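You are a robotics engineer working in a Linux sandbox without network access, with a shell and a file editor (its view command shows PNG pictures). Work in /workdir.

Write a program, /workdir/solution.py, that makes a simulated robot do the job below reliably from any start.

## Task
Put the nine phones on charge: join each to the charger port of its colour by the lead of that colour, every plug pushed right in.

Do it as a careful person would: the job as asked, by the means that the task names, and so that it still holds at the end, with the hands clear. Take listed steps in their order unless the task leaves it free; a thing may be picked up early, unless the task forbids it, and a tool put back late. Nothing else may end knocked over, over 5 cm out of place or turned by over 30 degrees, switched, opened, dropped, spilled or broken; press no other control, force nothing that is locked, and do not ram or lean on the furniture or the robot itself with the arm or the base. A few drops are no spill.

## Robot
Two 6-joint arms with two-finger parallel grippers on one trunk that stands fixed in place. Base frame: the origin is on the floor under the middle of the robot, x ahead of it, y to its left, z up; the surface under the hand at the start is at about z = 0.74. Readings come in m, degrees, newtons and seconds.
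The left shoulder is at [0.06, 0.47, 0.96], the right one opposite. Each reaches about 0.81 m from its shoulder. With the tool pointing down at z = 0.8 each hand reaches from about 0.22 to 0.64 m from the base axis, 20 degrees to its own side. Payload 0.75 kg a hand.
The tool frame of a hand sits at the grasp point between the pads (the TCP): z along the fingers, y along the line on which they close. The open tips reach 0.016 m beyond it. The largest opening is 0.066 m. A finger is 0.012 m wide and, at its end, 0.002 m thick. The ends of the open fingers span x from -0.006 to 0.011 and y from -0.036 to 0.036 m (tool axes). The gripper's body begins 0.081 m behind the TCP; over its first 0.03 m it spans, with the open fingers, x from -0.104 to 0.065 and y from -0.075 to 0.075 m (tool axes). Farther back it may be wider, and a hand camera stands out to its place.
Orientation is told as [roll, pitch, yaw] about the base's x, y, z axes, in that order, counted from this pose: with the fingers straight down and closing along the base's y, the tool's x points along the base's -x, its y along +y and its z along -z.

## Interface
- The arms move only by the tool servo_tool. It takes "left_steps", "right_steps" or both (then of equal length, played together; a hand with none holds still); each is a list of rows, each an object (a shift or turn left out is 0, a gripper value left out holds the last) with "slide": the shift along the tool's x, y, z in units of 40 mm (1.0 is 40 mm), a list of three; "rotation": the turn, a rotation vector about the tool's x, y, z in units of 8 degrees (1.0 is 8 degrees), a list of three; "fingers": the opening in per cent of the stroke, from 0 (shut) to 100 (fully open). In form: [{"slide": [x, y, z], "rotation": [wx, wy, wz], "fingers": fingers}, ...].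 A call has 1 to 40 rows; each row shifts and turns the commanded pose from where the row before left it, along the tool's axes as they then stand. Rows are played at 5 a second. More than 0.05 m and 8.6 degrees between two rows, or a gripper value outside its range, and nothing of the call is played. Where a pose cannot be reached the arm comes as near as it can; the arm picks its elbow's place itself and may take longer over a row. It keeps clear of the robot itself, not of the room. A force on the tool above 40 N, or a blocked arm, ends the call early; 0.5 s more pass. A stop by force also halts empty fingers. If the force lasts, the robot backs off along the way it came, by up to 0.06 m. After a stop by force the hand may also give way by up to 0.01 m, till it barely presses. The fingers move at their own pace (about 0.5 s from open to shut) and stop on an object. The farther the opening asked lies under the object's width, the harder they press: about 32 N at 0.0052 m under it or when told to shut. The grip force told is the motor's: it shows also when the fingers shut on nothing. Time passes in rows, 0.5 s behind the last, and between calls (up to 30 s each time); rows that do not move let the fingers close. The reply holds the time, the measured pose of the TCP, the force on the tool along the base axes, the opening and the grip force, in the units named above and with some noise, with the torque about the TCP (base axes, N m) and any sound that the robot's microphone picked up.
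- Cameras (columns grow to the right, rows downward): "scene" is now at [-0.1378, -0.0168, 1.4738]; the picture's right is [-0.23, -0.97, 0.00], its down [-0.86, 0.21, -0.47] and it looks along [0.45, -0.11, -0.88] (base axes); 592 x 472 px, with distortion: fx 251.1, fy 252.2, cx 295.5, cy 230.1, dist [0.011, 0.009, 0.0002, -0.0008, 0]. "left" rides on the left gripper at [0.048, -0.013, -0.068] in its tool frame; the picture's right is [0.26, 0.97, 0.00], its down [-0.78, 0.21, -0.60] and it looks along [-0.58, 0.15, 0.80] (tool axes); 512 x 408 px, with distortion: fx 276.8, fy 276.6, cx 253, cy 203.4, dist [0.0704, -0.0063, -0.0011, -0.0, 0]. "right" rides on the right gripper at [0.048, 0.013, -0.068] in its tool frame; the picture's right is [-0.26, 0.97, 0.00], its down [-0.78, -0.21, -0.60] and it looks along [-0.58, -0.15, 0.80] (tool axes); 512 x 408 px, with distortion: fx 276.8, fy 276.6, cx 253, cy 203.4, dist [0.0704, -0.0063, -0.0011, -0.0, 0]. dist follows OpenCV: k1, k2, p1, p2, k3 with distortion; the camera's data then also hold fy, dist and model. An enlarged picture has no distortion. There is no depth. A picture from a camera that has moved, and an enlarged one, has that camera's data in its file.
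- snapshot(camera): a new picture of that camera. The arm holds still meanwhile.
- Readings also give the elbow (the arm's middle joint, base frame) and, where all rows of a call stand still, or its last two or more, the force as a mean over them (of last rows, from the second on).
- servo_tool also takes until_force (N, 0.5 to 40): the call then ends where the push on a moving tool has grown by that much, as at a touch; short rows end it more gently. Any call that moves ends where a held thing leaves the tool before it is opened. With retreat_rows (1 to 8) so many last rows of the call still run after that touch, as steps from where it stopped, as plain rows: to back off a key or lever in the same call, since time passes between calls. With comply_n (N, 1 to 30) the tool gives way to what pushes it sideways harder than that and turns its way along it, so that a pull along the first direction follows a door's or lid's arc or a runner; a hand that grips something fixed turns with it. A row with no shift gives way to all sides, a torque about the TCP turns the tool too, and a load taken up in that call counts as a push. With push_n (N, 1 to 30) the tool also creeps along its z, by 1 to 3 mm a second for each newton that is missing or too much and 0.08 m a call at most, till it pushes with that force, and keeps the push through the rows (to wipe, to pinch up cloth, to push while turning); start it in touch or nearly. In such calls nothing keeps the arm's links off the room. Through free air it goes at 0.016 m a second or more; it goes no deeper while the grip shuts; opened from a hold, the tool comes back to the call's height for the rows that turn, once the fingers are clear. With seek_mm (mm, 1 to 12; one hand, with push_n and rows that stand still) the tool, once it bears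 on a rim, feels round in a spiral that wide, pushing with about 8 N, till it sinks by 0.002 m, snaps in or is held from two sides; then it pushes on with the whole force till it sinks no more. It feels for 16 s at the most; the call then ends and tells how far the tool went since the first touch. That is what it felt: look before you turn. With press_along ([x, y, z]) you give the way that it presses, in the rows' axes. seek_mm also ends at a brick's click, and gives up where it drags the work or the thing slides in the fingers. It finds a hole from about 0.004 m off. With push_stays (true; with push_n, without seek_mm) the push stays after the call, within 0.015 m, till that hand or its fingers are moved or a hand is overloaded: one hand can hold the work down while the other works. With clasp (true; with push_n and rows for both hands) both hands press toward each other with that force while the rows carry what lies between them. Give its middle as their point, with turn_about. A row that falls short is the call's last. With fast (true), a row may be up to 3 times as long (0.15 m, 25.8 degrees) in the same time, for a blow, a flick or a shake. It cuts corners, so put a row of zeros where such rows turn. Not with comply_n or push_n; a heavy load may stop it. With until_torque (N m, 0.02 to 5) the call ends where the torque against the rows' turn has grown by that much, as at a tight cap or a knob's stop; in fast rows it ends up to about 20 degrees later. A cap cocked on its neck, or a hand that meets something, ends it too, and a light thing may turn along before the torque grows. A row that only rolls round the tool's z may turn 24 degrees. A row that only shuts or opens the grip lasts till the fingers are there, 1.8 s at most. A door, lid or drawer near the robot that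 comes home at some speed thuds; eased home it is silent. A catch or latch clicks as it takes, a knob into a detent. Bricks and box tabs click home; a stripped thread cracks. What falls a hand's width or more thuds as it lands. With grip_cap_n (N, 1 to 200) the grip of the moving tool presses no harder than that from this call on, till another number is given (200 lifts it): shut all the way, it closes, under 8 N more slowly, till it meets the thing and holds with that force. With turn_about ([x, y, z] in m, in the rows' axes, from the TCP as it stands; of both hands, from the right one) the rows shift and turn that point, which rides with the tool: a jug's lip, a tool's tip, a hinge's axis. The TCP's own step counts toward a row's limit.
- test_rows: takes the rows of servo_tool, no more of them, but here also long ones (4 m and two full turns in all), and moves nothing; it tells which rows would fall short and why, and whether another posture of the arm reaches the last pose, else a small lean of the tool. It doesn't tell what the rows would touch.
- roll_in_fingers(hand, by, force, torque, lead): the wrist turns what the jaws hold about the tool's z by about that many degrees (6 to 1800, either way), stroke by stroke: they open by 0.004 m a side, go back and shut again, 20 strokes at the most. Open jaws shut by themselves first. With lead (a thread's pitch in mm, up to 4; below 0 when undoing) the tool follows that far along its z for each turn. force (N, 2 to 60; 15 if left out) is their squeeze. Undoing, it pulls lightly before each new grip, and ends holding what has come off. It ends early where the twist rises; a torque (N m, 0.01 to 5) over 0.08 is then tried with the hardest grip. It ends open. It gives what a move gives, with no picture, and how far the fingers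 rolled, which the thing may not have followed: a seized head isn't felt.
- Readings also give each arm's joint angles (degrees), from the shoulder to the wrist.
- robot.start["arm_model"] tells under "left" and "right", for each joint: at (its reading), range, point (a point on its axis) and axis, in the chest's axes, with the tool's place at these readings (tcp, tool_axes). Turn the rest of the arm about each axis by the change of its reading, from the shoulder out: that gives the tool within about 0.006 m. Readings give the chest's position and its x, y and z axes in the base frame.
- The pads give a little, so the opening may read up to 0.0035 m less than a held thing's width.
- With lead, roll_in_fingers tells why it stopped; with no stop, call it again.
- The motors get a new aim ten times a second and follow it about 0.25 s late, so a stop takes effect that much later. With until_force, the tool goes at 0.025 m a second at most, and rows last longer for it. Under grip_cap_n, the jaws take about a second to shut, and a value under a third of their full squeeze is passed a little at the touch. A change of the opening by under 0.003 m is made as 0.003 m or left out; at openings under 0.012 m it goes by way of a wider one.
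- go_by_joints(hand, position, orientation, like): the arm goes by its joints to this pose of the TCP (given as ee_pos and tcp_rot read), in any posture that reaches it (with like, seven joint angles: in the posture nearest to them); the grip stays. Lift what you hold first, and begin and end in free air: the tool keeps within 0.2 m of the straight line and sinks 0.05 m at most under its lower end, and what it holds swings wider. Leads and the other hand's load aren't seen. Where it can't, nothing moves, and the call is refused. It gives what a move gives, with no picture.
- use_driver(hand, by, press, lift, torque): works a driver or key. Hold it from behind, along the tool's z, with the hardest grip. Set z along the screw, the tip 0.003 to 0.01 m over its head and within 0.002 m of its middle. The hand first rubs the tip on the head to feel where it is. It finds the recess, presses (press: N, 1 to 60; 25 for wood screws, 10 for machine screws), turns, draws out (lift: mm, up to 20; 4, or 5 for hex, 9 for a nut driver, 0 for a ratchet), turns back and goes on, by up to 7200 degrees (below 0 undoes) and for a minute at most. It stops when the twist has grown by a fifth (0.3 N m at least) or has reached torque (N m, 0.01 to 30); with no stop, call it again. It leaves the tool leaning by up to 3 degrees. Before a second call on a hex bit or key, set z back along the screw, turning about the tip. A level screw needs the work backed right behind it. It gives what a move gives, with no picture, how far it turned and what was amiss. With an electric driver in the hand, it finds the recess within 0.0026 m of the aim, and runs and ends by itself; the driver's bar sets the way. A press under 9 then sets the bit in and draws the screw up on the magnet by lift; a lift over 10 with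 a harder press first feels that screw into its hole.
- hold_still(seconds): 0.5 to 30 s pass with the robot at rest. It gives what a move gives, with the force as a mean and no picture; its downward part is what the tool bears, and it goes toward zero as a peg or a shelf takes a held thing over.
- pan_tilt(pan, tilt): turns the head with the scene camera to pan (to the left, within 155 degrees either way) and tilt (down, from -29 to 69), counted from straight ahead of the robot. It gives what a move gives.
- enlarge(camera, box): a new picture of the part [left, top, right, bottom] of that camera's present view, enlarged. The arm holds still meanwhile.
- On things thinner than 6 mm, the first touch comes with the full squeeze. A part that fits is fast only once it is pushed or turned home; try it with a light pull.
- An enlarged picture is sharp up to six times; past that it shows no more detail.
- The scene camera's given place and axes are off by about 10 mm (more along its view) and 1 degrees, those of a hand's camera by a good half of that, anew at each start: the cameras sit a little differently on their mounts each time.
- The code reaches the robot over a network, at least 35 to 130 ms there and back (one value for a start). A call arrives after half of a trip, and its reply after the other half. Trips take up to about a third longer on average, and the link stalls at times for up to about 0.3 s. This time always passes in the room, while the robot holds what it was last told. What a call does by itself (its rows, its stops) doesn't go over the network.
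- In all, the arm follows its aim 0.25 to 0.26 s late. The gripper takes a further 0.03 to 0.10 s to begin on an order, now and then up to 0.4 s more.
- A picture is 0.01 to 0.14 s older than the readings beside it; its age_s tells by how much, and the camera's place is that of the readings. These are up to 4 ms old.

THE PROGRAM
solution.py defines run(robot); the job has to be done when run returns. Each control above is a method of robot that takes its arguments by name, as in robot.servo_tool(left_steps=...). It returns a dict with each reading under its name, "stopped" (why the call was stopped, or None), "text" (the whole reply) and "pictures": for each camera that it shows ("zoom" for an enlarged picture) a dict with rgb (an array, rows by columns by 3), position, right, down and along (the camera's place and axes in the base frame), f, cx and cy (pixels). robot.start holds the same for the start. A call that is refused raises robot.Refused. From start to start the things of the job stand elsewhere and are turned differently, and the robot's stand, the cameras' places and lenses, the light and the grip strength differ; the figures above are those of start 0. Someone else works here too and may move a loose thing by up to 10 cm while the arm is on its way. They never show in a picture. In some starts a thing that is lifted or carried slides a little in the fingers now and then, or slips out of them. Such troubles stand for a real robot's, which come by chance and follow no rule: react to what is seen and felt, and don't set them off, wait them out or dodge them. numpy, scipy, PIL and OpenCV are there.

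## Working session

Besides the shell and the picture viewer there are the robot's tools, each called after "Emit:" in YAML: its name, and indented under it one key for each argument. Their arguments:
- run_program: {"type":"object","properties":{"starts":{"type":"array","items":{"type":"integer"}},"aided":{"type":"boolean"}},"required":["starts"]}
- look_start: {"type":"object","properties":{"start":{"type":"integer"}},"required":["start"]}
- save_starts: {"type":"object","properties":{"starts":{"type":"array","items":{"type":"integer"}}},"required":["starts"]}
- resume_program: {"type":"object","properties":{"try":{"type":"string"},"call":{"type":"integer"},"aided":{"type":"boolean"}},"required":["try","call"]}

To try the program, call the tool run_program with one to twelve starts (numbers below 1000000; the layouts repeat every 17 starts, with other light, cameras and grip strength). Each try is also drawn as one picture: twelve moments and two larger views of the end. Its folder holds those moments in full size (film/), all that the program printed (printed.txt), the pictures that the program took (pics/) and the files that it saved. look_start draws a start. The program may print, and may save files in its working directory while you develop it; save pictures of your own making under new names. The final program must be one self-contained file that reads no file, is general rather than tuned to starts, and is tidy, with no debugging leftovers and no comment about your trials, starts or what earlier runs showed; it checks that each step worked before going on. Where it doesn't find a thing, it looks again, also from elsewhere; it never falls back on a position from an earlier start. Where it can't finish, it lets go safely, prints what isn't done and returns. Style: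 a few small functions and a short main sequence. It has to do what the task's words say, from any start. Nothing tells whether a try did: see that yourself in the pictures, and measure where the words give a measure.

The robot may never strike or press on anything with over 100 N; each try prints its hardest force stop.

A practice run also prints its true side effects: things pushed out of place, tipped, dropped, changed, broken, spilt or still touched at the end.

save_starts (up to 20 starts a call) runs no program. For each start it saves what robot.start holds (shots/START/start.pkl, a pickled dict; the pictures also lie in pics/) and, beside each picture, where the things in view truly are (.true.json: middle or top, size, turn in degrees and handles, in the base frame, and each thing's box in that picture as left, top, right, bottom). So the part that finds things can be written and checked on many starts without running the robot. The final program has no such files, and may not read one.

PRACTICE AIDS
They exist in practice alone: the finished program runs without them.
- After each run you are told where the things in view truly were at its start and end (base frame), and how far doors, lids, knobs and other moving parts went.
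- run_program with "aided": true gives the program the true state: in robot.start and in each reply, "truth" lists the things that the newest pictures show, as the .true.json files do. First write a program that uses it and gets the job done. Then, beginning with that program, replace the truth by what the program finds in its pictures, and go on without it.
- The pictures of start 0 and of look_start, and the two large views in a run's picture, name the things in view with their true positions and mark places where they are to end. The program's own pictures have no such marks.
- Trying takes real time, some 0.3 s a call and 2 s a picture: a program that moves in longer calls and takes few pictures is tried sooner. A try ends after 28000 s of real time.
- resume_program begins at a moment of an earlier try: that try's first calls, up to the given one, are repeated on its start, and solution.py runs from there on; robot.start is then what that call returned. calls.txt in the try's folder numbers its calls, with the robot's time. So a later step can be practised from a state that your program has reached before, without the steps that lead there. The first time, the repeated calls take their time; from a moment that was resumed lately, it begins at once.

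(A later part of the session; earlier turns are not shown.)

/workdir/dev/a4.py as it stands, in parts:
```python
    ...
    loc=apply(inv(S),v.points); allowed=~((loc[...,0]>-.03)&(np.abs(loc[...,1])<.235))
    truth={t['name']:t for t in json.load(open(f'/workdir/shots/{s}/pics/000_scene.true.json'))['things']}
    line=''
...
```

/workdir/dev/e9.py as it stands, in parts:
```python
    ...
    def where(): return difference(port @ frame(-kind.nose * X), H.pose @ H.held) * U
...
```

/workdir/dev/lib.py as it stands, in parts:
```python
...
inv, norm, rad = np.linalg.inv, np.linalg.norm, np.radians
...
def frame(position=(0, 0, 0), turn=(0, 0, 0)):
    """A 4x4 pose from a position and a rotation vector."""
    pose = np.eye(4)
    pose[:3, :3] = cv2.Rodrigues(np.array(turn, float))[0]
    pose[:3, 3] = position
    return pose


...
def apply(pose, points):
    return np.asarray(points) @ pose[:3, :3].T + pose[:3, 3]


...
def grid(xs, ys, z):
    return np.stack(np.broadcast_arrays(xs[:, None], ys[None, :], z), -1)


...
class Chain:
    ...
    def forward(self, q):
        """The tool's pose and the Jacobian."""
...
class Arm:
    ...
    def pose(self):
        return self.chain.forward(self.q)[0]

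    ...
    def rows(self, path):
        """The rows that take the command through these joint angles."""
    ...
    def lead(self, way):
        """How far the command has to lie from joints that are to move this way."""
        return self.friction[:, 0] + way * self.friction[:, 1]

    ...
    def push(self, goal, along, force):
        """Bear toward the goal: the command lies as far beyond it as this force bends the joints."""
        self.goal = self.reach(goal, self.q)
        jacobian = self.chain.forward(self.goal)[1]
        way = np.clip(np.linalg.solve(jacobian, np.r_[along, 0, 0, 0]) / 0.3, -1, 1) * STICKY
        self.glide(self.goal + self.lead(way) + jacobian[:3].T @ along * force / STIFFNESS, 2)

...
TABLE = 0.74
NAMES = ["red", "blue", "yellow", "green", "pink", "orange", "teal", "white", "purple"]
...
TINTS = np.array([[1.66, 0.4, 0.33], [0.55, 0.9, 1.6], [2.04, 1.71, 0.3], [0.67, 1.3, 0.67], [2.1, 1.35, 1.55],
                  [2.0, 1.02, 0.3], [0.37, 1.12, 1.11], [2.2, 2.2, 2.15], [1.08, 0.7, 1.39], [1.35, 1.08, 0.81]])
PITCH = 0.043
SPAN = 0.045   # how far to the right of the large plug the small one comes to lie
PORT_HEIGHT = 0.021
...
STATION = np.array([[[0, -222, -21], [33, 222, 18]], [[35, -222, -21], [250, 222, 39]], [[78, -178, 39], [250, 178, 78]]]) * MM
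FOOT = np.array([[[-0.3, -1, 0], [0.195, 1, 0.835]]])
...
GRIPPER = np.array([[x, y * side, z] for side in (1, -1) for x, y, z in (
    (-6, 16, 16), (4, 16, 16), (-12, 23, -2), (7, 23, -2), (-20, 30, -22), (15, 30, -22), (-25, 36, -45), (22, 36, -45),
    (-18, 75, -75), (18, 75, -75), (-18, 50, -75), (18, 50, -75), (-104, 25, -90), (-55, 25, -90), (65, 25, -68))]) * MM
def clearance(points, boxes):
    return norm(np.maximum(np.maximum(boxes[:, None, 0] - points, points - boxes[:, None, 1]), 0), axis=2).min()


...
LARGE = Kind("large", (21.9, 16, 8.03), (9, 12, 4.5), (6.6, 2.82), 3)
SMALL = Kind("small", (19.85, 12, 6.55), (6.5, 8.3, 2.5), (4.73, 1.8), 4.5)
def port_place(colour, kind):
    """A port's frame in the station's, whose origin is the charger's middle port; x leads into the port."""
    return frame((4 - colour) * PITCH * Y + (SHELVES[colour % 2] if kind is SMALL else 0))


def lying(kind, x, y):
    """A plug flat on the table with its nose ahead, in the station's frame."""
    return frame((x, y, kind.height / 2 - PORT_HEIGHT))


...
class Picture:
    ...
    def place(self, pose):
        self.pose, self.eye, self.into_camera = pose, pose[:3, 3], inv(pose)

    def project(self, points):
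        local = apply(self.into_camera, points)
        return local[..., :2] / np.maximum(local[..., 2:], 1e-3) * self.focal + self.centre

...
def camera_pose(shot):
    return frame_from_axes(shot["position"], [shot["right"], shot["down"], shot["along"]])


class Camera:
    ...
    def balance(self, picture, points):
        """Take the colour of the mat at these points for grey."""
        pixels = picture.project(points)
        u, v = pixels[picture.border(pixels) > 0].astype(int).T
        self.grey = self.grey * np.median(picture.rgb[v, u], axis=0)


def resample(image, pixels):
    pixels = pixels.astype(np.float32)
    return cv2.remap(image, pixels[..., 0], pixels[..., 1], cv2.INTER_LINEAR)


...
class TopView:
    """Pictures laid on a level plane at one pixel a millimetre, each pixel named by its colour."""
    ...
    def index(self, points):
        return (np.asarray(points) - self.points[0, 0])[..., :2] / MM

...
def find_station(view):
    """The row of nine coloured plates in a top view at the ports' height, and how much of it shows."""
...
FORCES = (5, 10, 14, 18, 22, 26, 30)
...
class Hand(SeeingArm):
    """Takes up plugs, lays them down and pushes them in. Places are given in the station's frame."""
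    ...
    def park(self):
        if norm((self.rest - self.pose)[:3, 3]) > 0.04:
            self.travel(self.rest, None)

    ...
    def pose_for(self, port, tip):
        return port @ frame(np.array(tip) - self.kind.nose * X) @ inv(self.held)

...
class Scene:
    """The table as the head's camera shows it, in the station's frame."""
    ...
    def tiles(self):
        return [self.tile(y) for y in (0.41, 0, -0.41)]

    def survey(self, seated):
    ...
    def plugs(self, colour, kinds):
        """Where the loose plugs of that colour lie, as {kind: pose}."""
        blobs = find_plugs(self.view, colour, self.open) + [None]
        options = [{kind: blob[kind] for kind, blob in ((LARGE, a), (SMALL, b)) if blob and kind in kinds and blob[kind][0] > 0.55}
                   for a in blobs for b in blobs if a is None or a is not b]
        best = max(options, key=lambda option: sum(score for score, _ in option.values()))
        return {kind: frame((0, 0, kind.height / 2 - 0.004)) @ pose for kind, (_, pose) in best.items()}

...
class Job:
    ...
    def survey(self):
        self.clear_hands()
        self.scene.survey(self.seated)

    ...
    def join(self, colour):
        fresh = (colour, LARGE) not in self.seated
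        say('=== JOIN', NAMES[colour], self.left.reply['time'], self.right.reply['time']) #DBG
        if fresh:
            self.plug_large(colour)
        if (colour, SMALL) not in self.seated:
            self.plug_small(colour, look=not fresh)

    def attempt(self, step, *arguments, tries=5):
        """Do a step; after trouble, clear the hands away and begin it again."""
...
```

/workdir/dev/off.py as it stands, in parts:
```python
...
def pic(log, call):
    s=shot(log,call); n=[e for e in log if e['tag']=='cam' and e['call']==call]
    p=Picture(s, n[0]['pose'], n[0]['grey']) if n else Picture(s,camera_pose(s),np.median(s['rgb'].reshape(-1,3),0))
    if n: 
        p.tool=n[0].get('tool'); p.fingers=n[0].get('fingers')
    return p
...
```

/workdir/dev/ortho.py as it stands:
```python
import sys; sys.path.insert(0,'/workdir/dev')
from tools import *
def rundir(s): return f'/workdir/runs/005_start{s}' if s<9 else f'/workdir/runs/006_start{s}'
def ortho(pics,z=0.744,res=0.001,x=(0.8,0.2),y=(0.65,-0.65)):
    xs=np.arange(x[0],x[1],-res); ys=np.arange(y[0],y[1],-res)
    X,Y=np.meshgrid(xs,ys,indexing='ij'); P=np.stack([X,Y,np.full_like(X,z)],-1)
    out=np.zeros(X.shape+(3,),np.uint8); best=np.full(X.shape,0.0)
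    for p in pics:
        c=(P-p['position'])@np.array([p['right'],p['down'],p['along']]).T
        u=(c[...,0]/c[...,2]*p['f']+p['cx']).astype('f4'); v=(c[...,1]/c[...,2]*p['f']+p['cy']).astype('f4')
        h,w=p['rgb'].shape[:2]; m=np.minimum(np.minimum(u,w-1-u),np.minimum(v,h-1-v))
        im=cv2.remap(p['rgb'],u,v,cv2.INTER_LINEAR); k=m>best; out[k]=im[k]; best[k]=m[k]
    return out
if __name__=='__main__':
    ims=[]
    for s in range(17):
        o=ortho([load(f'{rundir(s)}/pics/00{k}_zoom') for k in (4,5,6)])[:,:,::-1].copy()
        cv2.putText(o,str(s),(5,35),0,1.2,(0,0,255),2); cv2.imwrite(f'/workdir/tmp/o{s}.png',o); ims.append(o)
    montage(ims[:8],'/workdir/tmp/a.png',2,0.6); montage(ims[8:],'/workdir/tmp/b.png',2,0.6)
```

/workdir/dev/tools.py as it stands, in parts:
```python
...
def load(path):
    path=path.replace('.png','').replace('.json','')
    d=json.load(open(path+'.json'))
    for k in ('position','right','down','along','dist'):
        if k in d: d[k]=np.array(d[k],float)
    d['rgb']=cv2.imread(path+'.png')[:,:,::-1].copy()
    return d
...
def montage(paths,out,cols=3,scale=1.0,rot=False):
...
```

```bash
cd /workdir/dev; cat > mock.py <<'EOF'
"""kinematic mock of the whole job on the saved surveys"""
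import sys, pickle, json, time
import lib; from lib import *
from tools import load
from ortho import rundir
np.set_printoptions(precision=2,suppress=True,linewidth=200)
VERB='-v' in sys.argv
def test(s, seed=0):
    rng=np.random.default_rng(s+100*seed); out=[]
    lib.say=lambda *a: (out.append(' '.join(map(str,a))), VERB and print(*a))
    start=pickle.load(open(f'/workdir/shots/{s}/start.pkl','rb'))
    class R: Refused=KeyError
    R.start=start
    shots=[load(f'{rundir(s)}/pics/00{k}_zoom') for k in (4,5,6)]
    c=Camera(None,'scene',shots[1]); c.balance(Picture(shots[1],camera_pose(shots[1]),c.grey),grid(np.arange(.3,.42,.004),np.arange(-.2,.2,.004),TABLE))
    S=Scene.__new__(Scene); S.tiles=lambda: [Picture(p,camera_pose(p),c.grey) for p in shots]
    S.station=find_station(TopView(S.tiles(),(.3,-.5),(.7,.5),.761))[1]; S.survey(set())
    P={k:S.plugs(k,[LARGE,SMALL]) for k in range(9)}
    truth={t['name']:t for t in json.load(open(f'/workdir/shots/{s}/pics/000_scene.true.json'))['things']}
    d=np.median([np.array(truth[NAMES[k]+' large plug']['centre'])-apply(S.station@P[k][LARGE],LARGE.middle) for k in range(9) if NAMES[k]+' large plug' in truth and LARGE in P[k]],0)
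    station=frame(S.station[:3,3]+d*[1,1,0])
    S.survey=lambda seated: None; S.plugs=lambda k,kinds: {a:b for a,b in P[k].items() if a in kinds}
    st=dict(t=0,room=1,relays=0,ins=[])
    def play(self,path,opening=None):
        st['t']+=.2*len(self.rows(path))+.65
        for q in path:
            T=self.chain.forward(q-self.lead(0))[0]
            r=min(clearance(apply(inv(self.station)@T,GRIPPER[4:]),STATION),clearance(apply(T,GRIPPER),FOOT)) if self.station is not None else 1
            if r<st['room']: st['room']=r; st['where']=out[-1:] 
        self.aim=path[-1]; self.q=self.goal
        if opening is not None: self.width=opening if opening else st['kind'].width-.0012
    Hand.play=play; Hand.learn=lambda *a:None; Hand.anchor=lambda *a:None
    Hand.fingers=lambda self,o:(play(self,[self.aim]*5,o))
    Hand.look=lambda *a:None
    def spot(self,colour,kind,guess): st['kind']=kind; st['colour']=colour; return self.station@P[colour][kind]
    Hand.spot=spot; lib.fit_plug=lambda pic,c,k,pose,*a,**kw:(pose,1)
    Hand.see_port=lambda self,c,port,*a: port
    def paint(k,x,y):
        S.leads[S.leads==k]=-1; m=np.zeros(S.leads.shape,np.uint8)
        pts=S.view.index([[x+.005,y,0],[x-.135,y,0],[x-.135,y-.045,0],[x+.005,y-.045,0]])[:,::-1].astype(np.int32)
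        cv2.polylines(m,[pts],False,1,4); S.leads[m>0]=k
    def set_down(self,place,old=SETDOWN):
        kind,k=self.kind,st['colour']; old(self,place); st['relays']+=1
        x,y=place[:2,3]
        if (k,LARGE) in J.seated: P[k][SMALL]=place; return
        y+=SPAN*(kind is SMALL); P[k]={LARGE:lying(LARGE,x,y),SMALL:lying(SMALL,x,y-SPAN)}; paint(k,x,y)
    Hand.set_down=set_down
    def press(self,port):
        for f in FORCES[:5]: self.push(self.pose_for(port,.008*X),X,f)
        k=st['colour']; y=port_place(k,LARGE)[1,3]
        lean=np.degrees(np.arctan2(self.pose[0,2],-self.pose[2,2])); st['ins'].append('%s%d'%(self.side[0],round(lean)))
        if self.kind is LARGE: P[k][SMALL]=lying(SMALL,-.02,y-SPAN)@frame(turn=-.2*Z)
        S.leads[S.leads==k]=-1
        return True
    Hand.press=press
    J=Job.__new__(Job); J.left,J.right=J.hands=[Hand(R,x) for x in ('left','right')]
    J.seated,J.known,J.snags,J.scene=set(),{},{},S
    for h in J.hands: h.station=station.copy(); h.chain.offsets=rad(rng.normal(size=6)*[.4,.4,.4,3,1.5,2.5]); h.park()
    t0=time.time()
    J.attempt(J.sort_leads)
    for k in range(9): J.attempt(J.join,k)
    print(s,station[:2,3],'seated',len(J.seated),'relays',st['relays'],'t %d cpu %d room %.0f'%(st['t'],time.time()-t0,st['room']*1e3),' '.join(st['ins']))
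    print('    ',' | '.join(o[6:] for o in out if o.startswith('relay')), [o for o in out if 'TROUB' in o][:3], st['where'] if st['room']<.003 else '')
SETDOWN=Hand.set_down
for s in [int(a) for a in sys.argv[1:] if a[0]!='-'] or range(17): test(s)
EOF
(python mock.py 0 1 2 3 4 5 6 7 > /workdir/tmp/m1.txt 2>&1 &) ; python mock.py 8 9 10 11 12 13 14 15 16 2>&1 | cut -c1-420; sleep 5; cut -c1-420 /workdir/tmp/m1.txt
```

```text
8 [ 0.5  -0.12] seated 18 relays 12 t 803 cpu 13 room 0 l30 l30 r30 r50 l45 r30 r30 r30 r30 r30 r30 r30 r35 r30 r20 r30 r30 r30
     red True 6.8 large (0.15, 0.48) | blue True 4.0 large (0.18, -0.3) | yellow True 6.7 large (-0.06, 0.465) | green True 1.6 large (0.18, -0.405) | orange True 12.7 large (-0.06, 0.12) | orange True 1.7 large (0.15, -0.495) | teal True 12.5 large (-0.06, 0.12) | teal True 2.6 large (-0.09, -0.495) | pink True 3.5 large (0.18, -0.315) | yellow False 6.2 small (-0.06, 0.27) | white True 7.1 large (0.03, -0.42) | pur
9 [0.49 0.03] seated 18 relays 11 t 783 cpu 13 room 0 l30 l30 l30 l30 l30 l30 l30 l30 r40 l30 l30 r40 r30 r30 r25 r30 r30 r30
     pink True 6.7 large (-0.09, -0.27) | orange True 2.5 large (0.18, 0.315) | teal True 13.0 large (-0.09, -0.06) | teal True 1.7 large (0.18, -0.48) | white True 5.6 large (0.03, -0.36) | blue True 6.1 large (0.09, -0.27) | yellow True 1.8 large (0.21, 0.405) | green True 5.5 large (0.21, -0.36) | blue False 0.5 large (-0.06, -0.015) | green False 0.3 large (-0.06, -0.015) | purple True 3.4 large (-0.06, -0.27) []
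10 [0.5  0.03] seated 18 relays 11 t 789 cpu 13 room 0 l30 l30 l30 l30 l30 l30 l30 l30 r40 l30 l30 r40 r30 r30 r30 r30 r30 r30
     pink True 5.6 large (0.24, -0.39) | orange True 4.1 large (0.18, 0.495) | teal True 15.0 large (-0.09, 0.015) | teal True 2.3 large (0.18, -0.48) | white True 2.3 large (-0.09, -0.27) | blue True 5.4 large (0.09, -0.27) | yellow True 1.6 large (0.18, 0.39) | green True 5.9 large (0.03, -0.36) | blue False 0.3 large (-0.06, -0.015) | green False 1.0 large (-0.06, -0.03) | purple True 1.1 large (0.09, -0.27) [] ['
11 [0.5  0.03] seated 18 relays 12 t 800 cpu 15 room 0 l30 l30 l30 l30 l30 l30 l30 l30 l30 l30 l30 r40 r20 r30 r30 r30 r30 r30
     pink True 5.6 large (0.21, -0.435) | orange True 3.7 large (0.15, 0.315) | teal True 13.3 large (-0.09, -0.045) | teal True 5.6 large (0.06, -0.495) | white True 8.7 small (0.09, -0.315) | blue True 8.9 large (0.24, -0.34500000000000003) | yellow True 2.6 small (0.18, 0.36000000000000004) | green True 7.1 large (0.03, -0.405) | blue False 1.7 large (-0.06, -0.015) | green False 1.9 large (-0.06, -0.03) | pink Fa
12 [0.5  0.08] seated 18 relays 11 t 777 cpu 15 room 0 l30 l20 l30 l25 l30 l30 l30 l30 l30 l30 l30 l30 l30 r30 r30 r30 r30 r30
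     orange True 2.4 large (0.18, 0.465) | teal True 2.2 large (0.18, 0.315) | white True 9.7 small (0.21, -0.36) | purple True 3.0 large (0.18, -0.465) | blue True 5.3 large (0.03, -0.27) | yellow True 4.3 large (-0.09, 0.525) | pink True 6.8 large (-0.06, -0.48) | green True 5.6 large (0.0, -0.36) | blue False 0.4 large (-0.06, -0.075) | green False 1.1 large (-0.06, -0.09) | pink False 2.1 large (-0.09, -0.09) [] 
13 [ 0.49 -0.02] seated 14 relays 34 t 1241 cpu 22 room 0 l30 l30 l30 l30 l30 l30 r30 l35 r30 r30 r25 r30 r30 r30
     green True 3.2 large (0.18, -0.39) | pink True 2.1 large (0.21, -0.48) | orange True 12.3 large (-0.06, 0.015) | orange True 3.8 large (0.21, -0.27) | teal True 13.8 large (-0.06, 0.015) | teal True 15.3 small (-0.09, -0.015) | teal True 16.8 large (-0.06, 0.015) | teal True 18.3 small (-0.09, -0.015) | teal True 19.8 large (-0.06, 0.015) | blue True 7.4 large (-0.03, -0.435) | yellow True 1.5 large (0.15, 0.315
14 [0.5  0.03] seated 18 relays 11 t 780 cpu 15 room 0 l10 l30 l30 l30 l30 l30 l30 l30 r40 l30 l30 r40 r30 r30 r30 r30 r30 r30
     pink True 5.5 large (0.21, -0.375) | orange True 3.4 large (0.18, 0.51) | teal True 13.2 large (-0.09, -0.06) | teal True 1.8 large (0.21, -0.465) | white True 4.1 large (-0.09, -0.27) | blue True 6.2 small (0.09, -0.315) | yellow True 3.6 large (0.15, 0.315) | green True 6.7 large (0.03, -0.36) | blue False 0.4 large (-0.06, -0.015) | green False 1.6 large (-0.06, -0.03) | purple True 3.9 large (0.09, -0.27) []
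15 [0.5  0.03] seated 18 relays 13 t 835 cpu 15 room 0 l30 l30 l30 l30 l30 l30 l30 l30 l30 l30 l30 r40 r30 r30 r20 r30 r30 r30
     pink True 5.5 large (0.12, -0.435) | orange True 2.7 large (0.18, 0.315) | teal True 12.8 large (-0.06, -0.015) | teal True 3.5 large (-0.09, -0.27) | white True 12.9 large (-0.06, -0.015) | white True 5.4 large (0.03, -0.34500000000000003) | blue True 7.4 large (-0.06, -0.435) | yellow True 4.3 small (0.18, 0.36000000000000004) | green True 6.0 large (0.21, -0.34500000000000003) | blue False 2.0 large (-0.06, -
16 [ 0.45 -0.12] seated 18 relays 11 t 792 cpu 16 room 0 l30 l30 r30 l30 l30 r30 r30 r30 r30 r30 r30 r30 r30 r30 r30 r30 r25 r30
     red True 6.6 large (0.18, 0.405) | blue True 3.9 large (0.18, -0.495) | yellow True 6.0 large (0.21, 0.495) | green True 2.4 large (0.21, -0.27) | orange True 13.6 large (-0.06, 0.09) | orange True 1.6 large (0.24, -0.36) | teal True 12.5 large (-0.06, 0.09) | teal True 2.6 large (-0.06, -0.495) | pink True 3.7 large (0.18, -0.495) | white True 3.3 large (0.21, -0.27) | purple True 5.7 large (0.18, -0.36) [] [' 
0 [ 0.5  -0.07] seated 18 relays 11 t 769 cpu 13 room 0 l30 l30 l30 l30 l30 l30 r30 r35 r30 r30 r20 r30 r10 r30 r30 r30 r30 r30
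     yellow True 1.7 large (-0.06, 0.315) | green True 3.2 large (0.18, -0.39) | pink True 2.1 large (0.18, -0.48) | white True 4.3 large (-0.09, -0.27) | orange True 13.4 large (-0.06, 0.06) | orange True 5.2 large (0.0, -0.495) | teal True 13.0 large (-0.06, 0.06) | teal True 5.5 large (-0.06, -0.405) | blue True 7.2 small (0.24, -0.345) | blue False 1.1 large (-0.06, 0.06) | purple True 1.9 large (0.15, -0.27) [] 
1 [0.5  0.03] seated 18 relays 11 t 793 cpu 13 room 0 l30 l30 l30 l30 l30 l30 l30 l30 r40 l30 l30 r40 r30 r30 r30 r30 r30 r30
     pink True 5.0 large (0.21, -0.315) | orange True 3.0 large (0.21, 0.36) | teal True 17.1 large (-0.09, -0.075) | teal True 2.8 small (0.18, -0.54) | white True 3.8 small (0.21, -0.45) | blue True 7.6 large (-0.06, -0.495) | yellow True 2.9 small (0.21, 0.405) | green True 6.2 large (0.03, -0.375) | blue False 2.0 large (-0.06, -0.045) | green False 1.0 large (-0.06, -0.03) | purple True 1.8 large (-0.09, -0.27) 
2 [ 0.44 -0.02] seated 18 relays 10 t 757 cpu 13 room 0 l10 l30 l30 l30 l30 l30 r30 l30 r30 r30 l45 r30 r10 r30 r30 r30 r25 r30
     green True 2.3 large (0.24, -0.375) | pink True 3.1 large (0.24, -0.465) | orange True 6.2 large (0.21, 0.315) | white True 3.2 large (-0.09, -0.27) | teal True 12.7 large (-0.06, 0.0) | teal True 5.8 large (0.03, -0.45) | blue True 5.8 large (0.12, -0.27) | yellow True 2.6 large (0.24, 0.405) | blue False 0.5 large (-0.06, 0.0) | purple True 4.4 large (0.12, -0.27) [] ['     gap -2 [ 2. -0. -0.]']
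3 [0.49 0.03] seated 18 relays 12 t 797 cpu 14 room 0 l30 l30 l30 l30 l30 l30 l30 l30 l30 l30 l30 r40 r30 r30 r30 r30 r30 r30
     pink True 6.8 large (-0.03, -0.495) | orange True 2.5 large (0.15, 0.315) | teal True 20.3 large (-0.06, -0.015) | teal True 1.7 large (0.18, -0.48) | white True 3.6 large (0.18, -0.27) | blue True 4.8 large (-0.09, -0.27) | yellow True 3.6 large (0.15, 0.54) | green True 5.4 large (0.09, -0.36) | blue False 0.3 large (-0.06, -0.015) | green False 0.5 large (-0.06, -0.03) | pink False 2.0 large (-0.06, -0.045) |
4 [0.49 0.03] seated 18 relays 11 t 784 cpu 15 room 0 l10 l30 l30 l30 l30 l30 l30 l30 r35 l30 l30 r40 r30 r30 r20 r30 r30 r30
     pink True 4.5 large (0.18, -0.27) | orange True 5.6 large (0.21, 0.315) | teal True 16.9 large (-0.09, 0.015) | teal True 2.9 large (0.24, -0.495) | white True 5.2 large (0.03, -0.36) | blue True 6.5 large (0.0, -0.27) | yellow True 3.4 large (0.15, 0.525) | green True 5.6 large (0.21, -0.39) | blue False 0.4 large (-0.06, -0.015) | green False 0.3 large (-0.06, -0.015) | purple True 1.0 large (-0.09, -0.27) [] 
5 [ 0.5  -0.06] seated 18 relays 11 t 773 cpu 14 room 0 l30 l30 l30 l30 l30 l30 r30 r35 r30 r30 r30 r30 r10 r30 r30 r30 r30 r30
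     yellow True 4.0 large (-0.09, 0.315) | green True 1.6 large (0.21, -0.3) | pink True 1.6 large (0.18, -0.39) | white True 1.8 large (0.18, -0.48) | orange True 12.9 large (-0.06, 0.06) | orange True 5.8 small (-0.06, -0.54) | teal True 13.0 large (-0.06, 0.06) | teal True 8.0 large (-0.03, -0.405) | blue True 12.4 large (0.06, -0.27) | blue False 1.0 large (-0.06, 0.06) | purple True 1.4 large (0.15, -0.27) [] [
6 [0.5  0.03] seated 18 relays 13 t 835 cpu 15 room 0 l10 l25 l30 l30 l30 l30 l30 l30 l30 l30 l30 r40 r30 r30 r30 r30 r30 r30
     pink True 5.5 large (0.12, -0.42) | orange True 3.5 large (0.18, 0.495) | teal True 12.4 large (-0.06, -0.03) | teal True 3.7 large (0.24, -0.495) | white True 12.4 large (-0.06, -0.015) | white True 4.0 large (-0.09, -0.375) | blue True 6.9 large (-0.06, -0.465) | yellow True 2.6 large (0.24, 0.405) | green True 6.4 small (0.18, -0.315) | blue False 2.0 large (-0.06, -0.045) | green False 0.3 large (-0.06, -0.0
7 [ 0.5  -0.01] seated 18 relays 11 t 772 cpu 14 room 0 l20 l30 l30 l30 l30 l30 r35 l35 r30 r30 r30 r30 r10 r30 r20 r30 r30 r30
     green True 6.1 large (0.21, -0.375) | pink True 3.5 large (0.18, -0.465) | orange True 14.9 large (-0.09, -0.03) | orange True 2.1 large (-0.09, -0.27) | white True 5.6 large (0.06, -0.375) | teal True 15.4 small (-0.09, -0.015) | teal True 6.0 large (-0.03, -0.48) | blue True 5.7 large (0.15, -0.28500000000000003) | yellow True 2.1 large (0.12, 0.315) | blue False 0.3 large (-0.06, 0.0) | purple True 4.1 large 
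```

```bash
cd /workdir/dev; cat > a12.py <<'EOF'
from lib import *
from tools import load, montage
from ortho import rundir
ims=[]
for s in (4,8,9,13):
    shots=[load(f'{rundir(s)}/pics/00{k}_zoom') for k in (4,5,6)]
    c=Camera(None,'scene',shots[1]); c.balance(Picture(shots[1],camera_pose(shots[1]),c.grey),grid(np.arange(.3,.42,.004),np.arange(-.2,.2,.004),TABLE))
    S=Scene.__new__(Scene); S.tiles=lambda: [Picture(p,camera_pose(p),c.grey) for p in shots]
    S.station=find_station(TopView(S.tiles(),(.3,-.5),(.7,.5),.761))[1]; S.survey(set())
    im=S.view.rgb*np.where(S.open,60,30)[...,None]
    im[S.leads>=0]=TINTS[S.leads[S.leads>=0]]*115
    ims.append(np.clip(im,0,255).astype('u1')[::-1,::-1,::-1].copy())
montage(ims,'/workdir/tmp/a.png',2,0.7)
EOF
python a12.py
```

```text
(no output)
```

View /workdir/tmp/a.png

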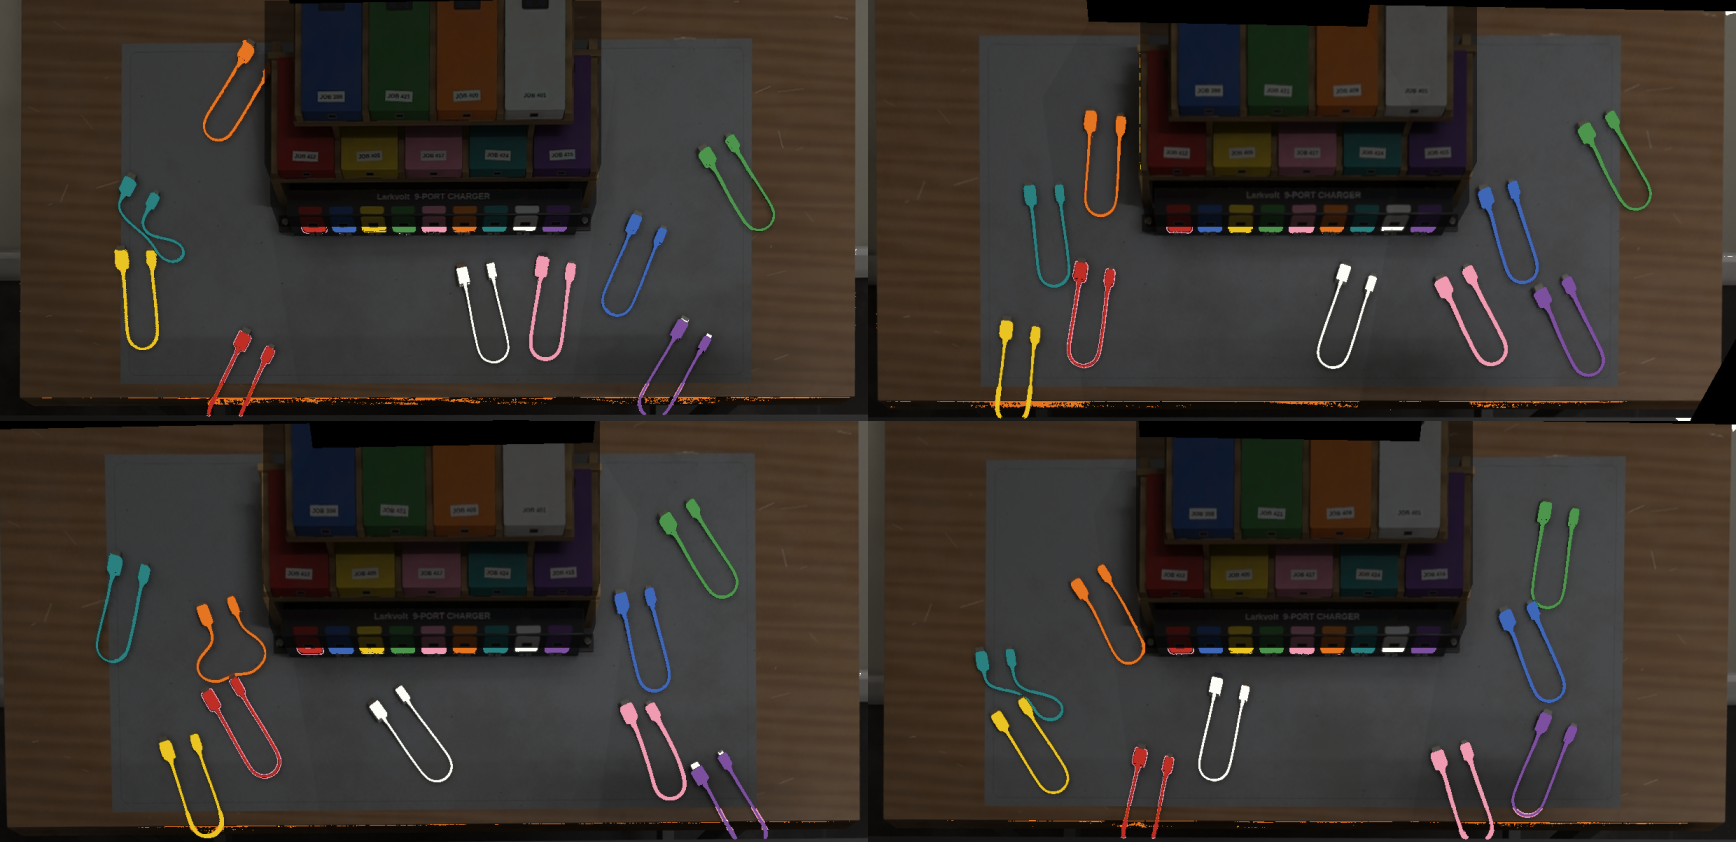

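```bash
cd /workdir/dev; cat > a13.py <<'EOF'
from off import *
# rectified view of the charger face from a calibrated hand picture
log,start=load('020_start1')
st=[e for e in log if e['tag']=='station'][-1]['pose']
ims=[]
for e in log:
    if e['tag']=='cam' and e['side']=='left' and 55<e['call']<70:
        p=pic(log,e['call'])
        pts=apply(st, np.arange(.2,0,-.0002)[None,:,None]*Y+np.arange(.04,-.025,-.0002)[:,None,None]*Z)
        im=np.clip(resample(p.rgb,p.project(pts))*110,0,255).astype('u1')[...,::-1].copy()
        for z in range(-20,41,10): cv2.line(im,(0,int((40-z)*5)),(1000,int((40-z)*5)),(0,255,0) if z else (0,0,255),1)
        ims.append(im)
cv2.imwrite('/workdir/tmp/a.png',np.vstack(ims[-2:]))
EOF
python a13.py
```

```text
(no output)
```

View /workdir/tmp/a.png

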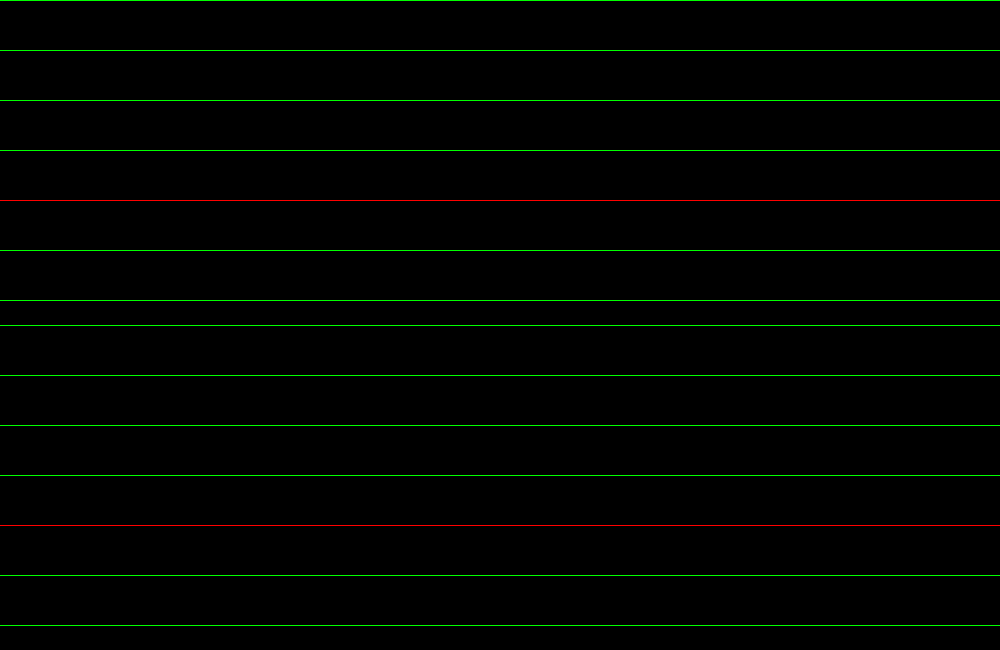

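```bash
cd /workdir/dev; grep "left view" ../runs/020_start1/log.txt | cut -c1-60; sed -i 's/55<e\[.call.\]<70/e["call"] in CALLS/; s/^ims=\[\]/ims=[]; CALLS=[int(l.split()[0]) for l in open("..\/runs\/020_start1\/log.txt") if "left view" in l]/' a13.py; python a13.py
```

```text
48 left view 0 4 4 0.29289949639066337 [ 0.15  0.16  0.09 -4
50 left view 0 6 10 0.18475379549613635 [ 0.43  0.64  0.47 -
52 left view 25 6 16 0.12952315452064864 [ 0.54  0.49  0.72 
54 left view -30 6 16 0.2829575124393228 [ 0.46  0.66  0.52 
```

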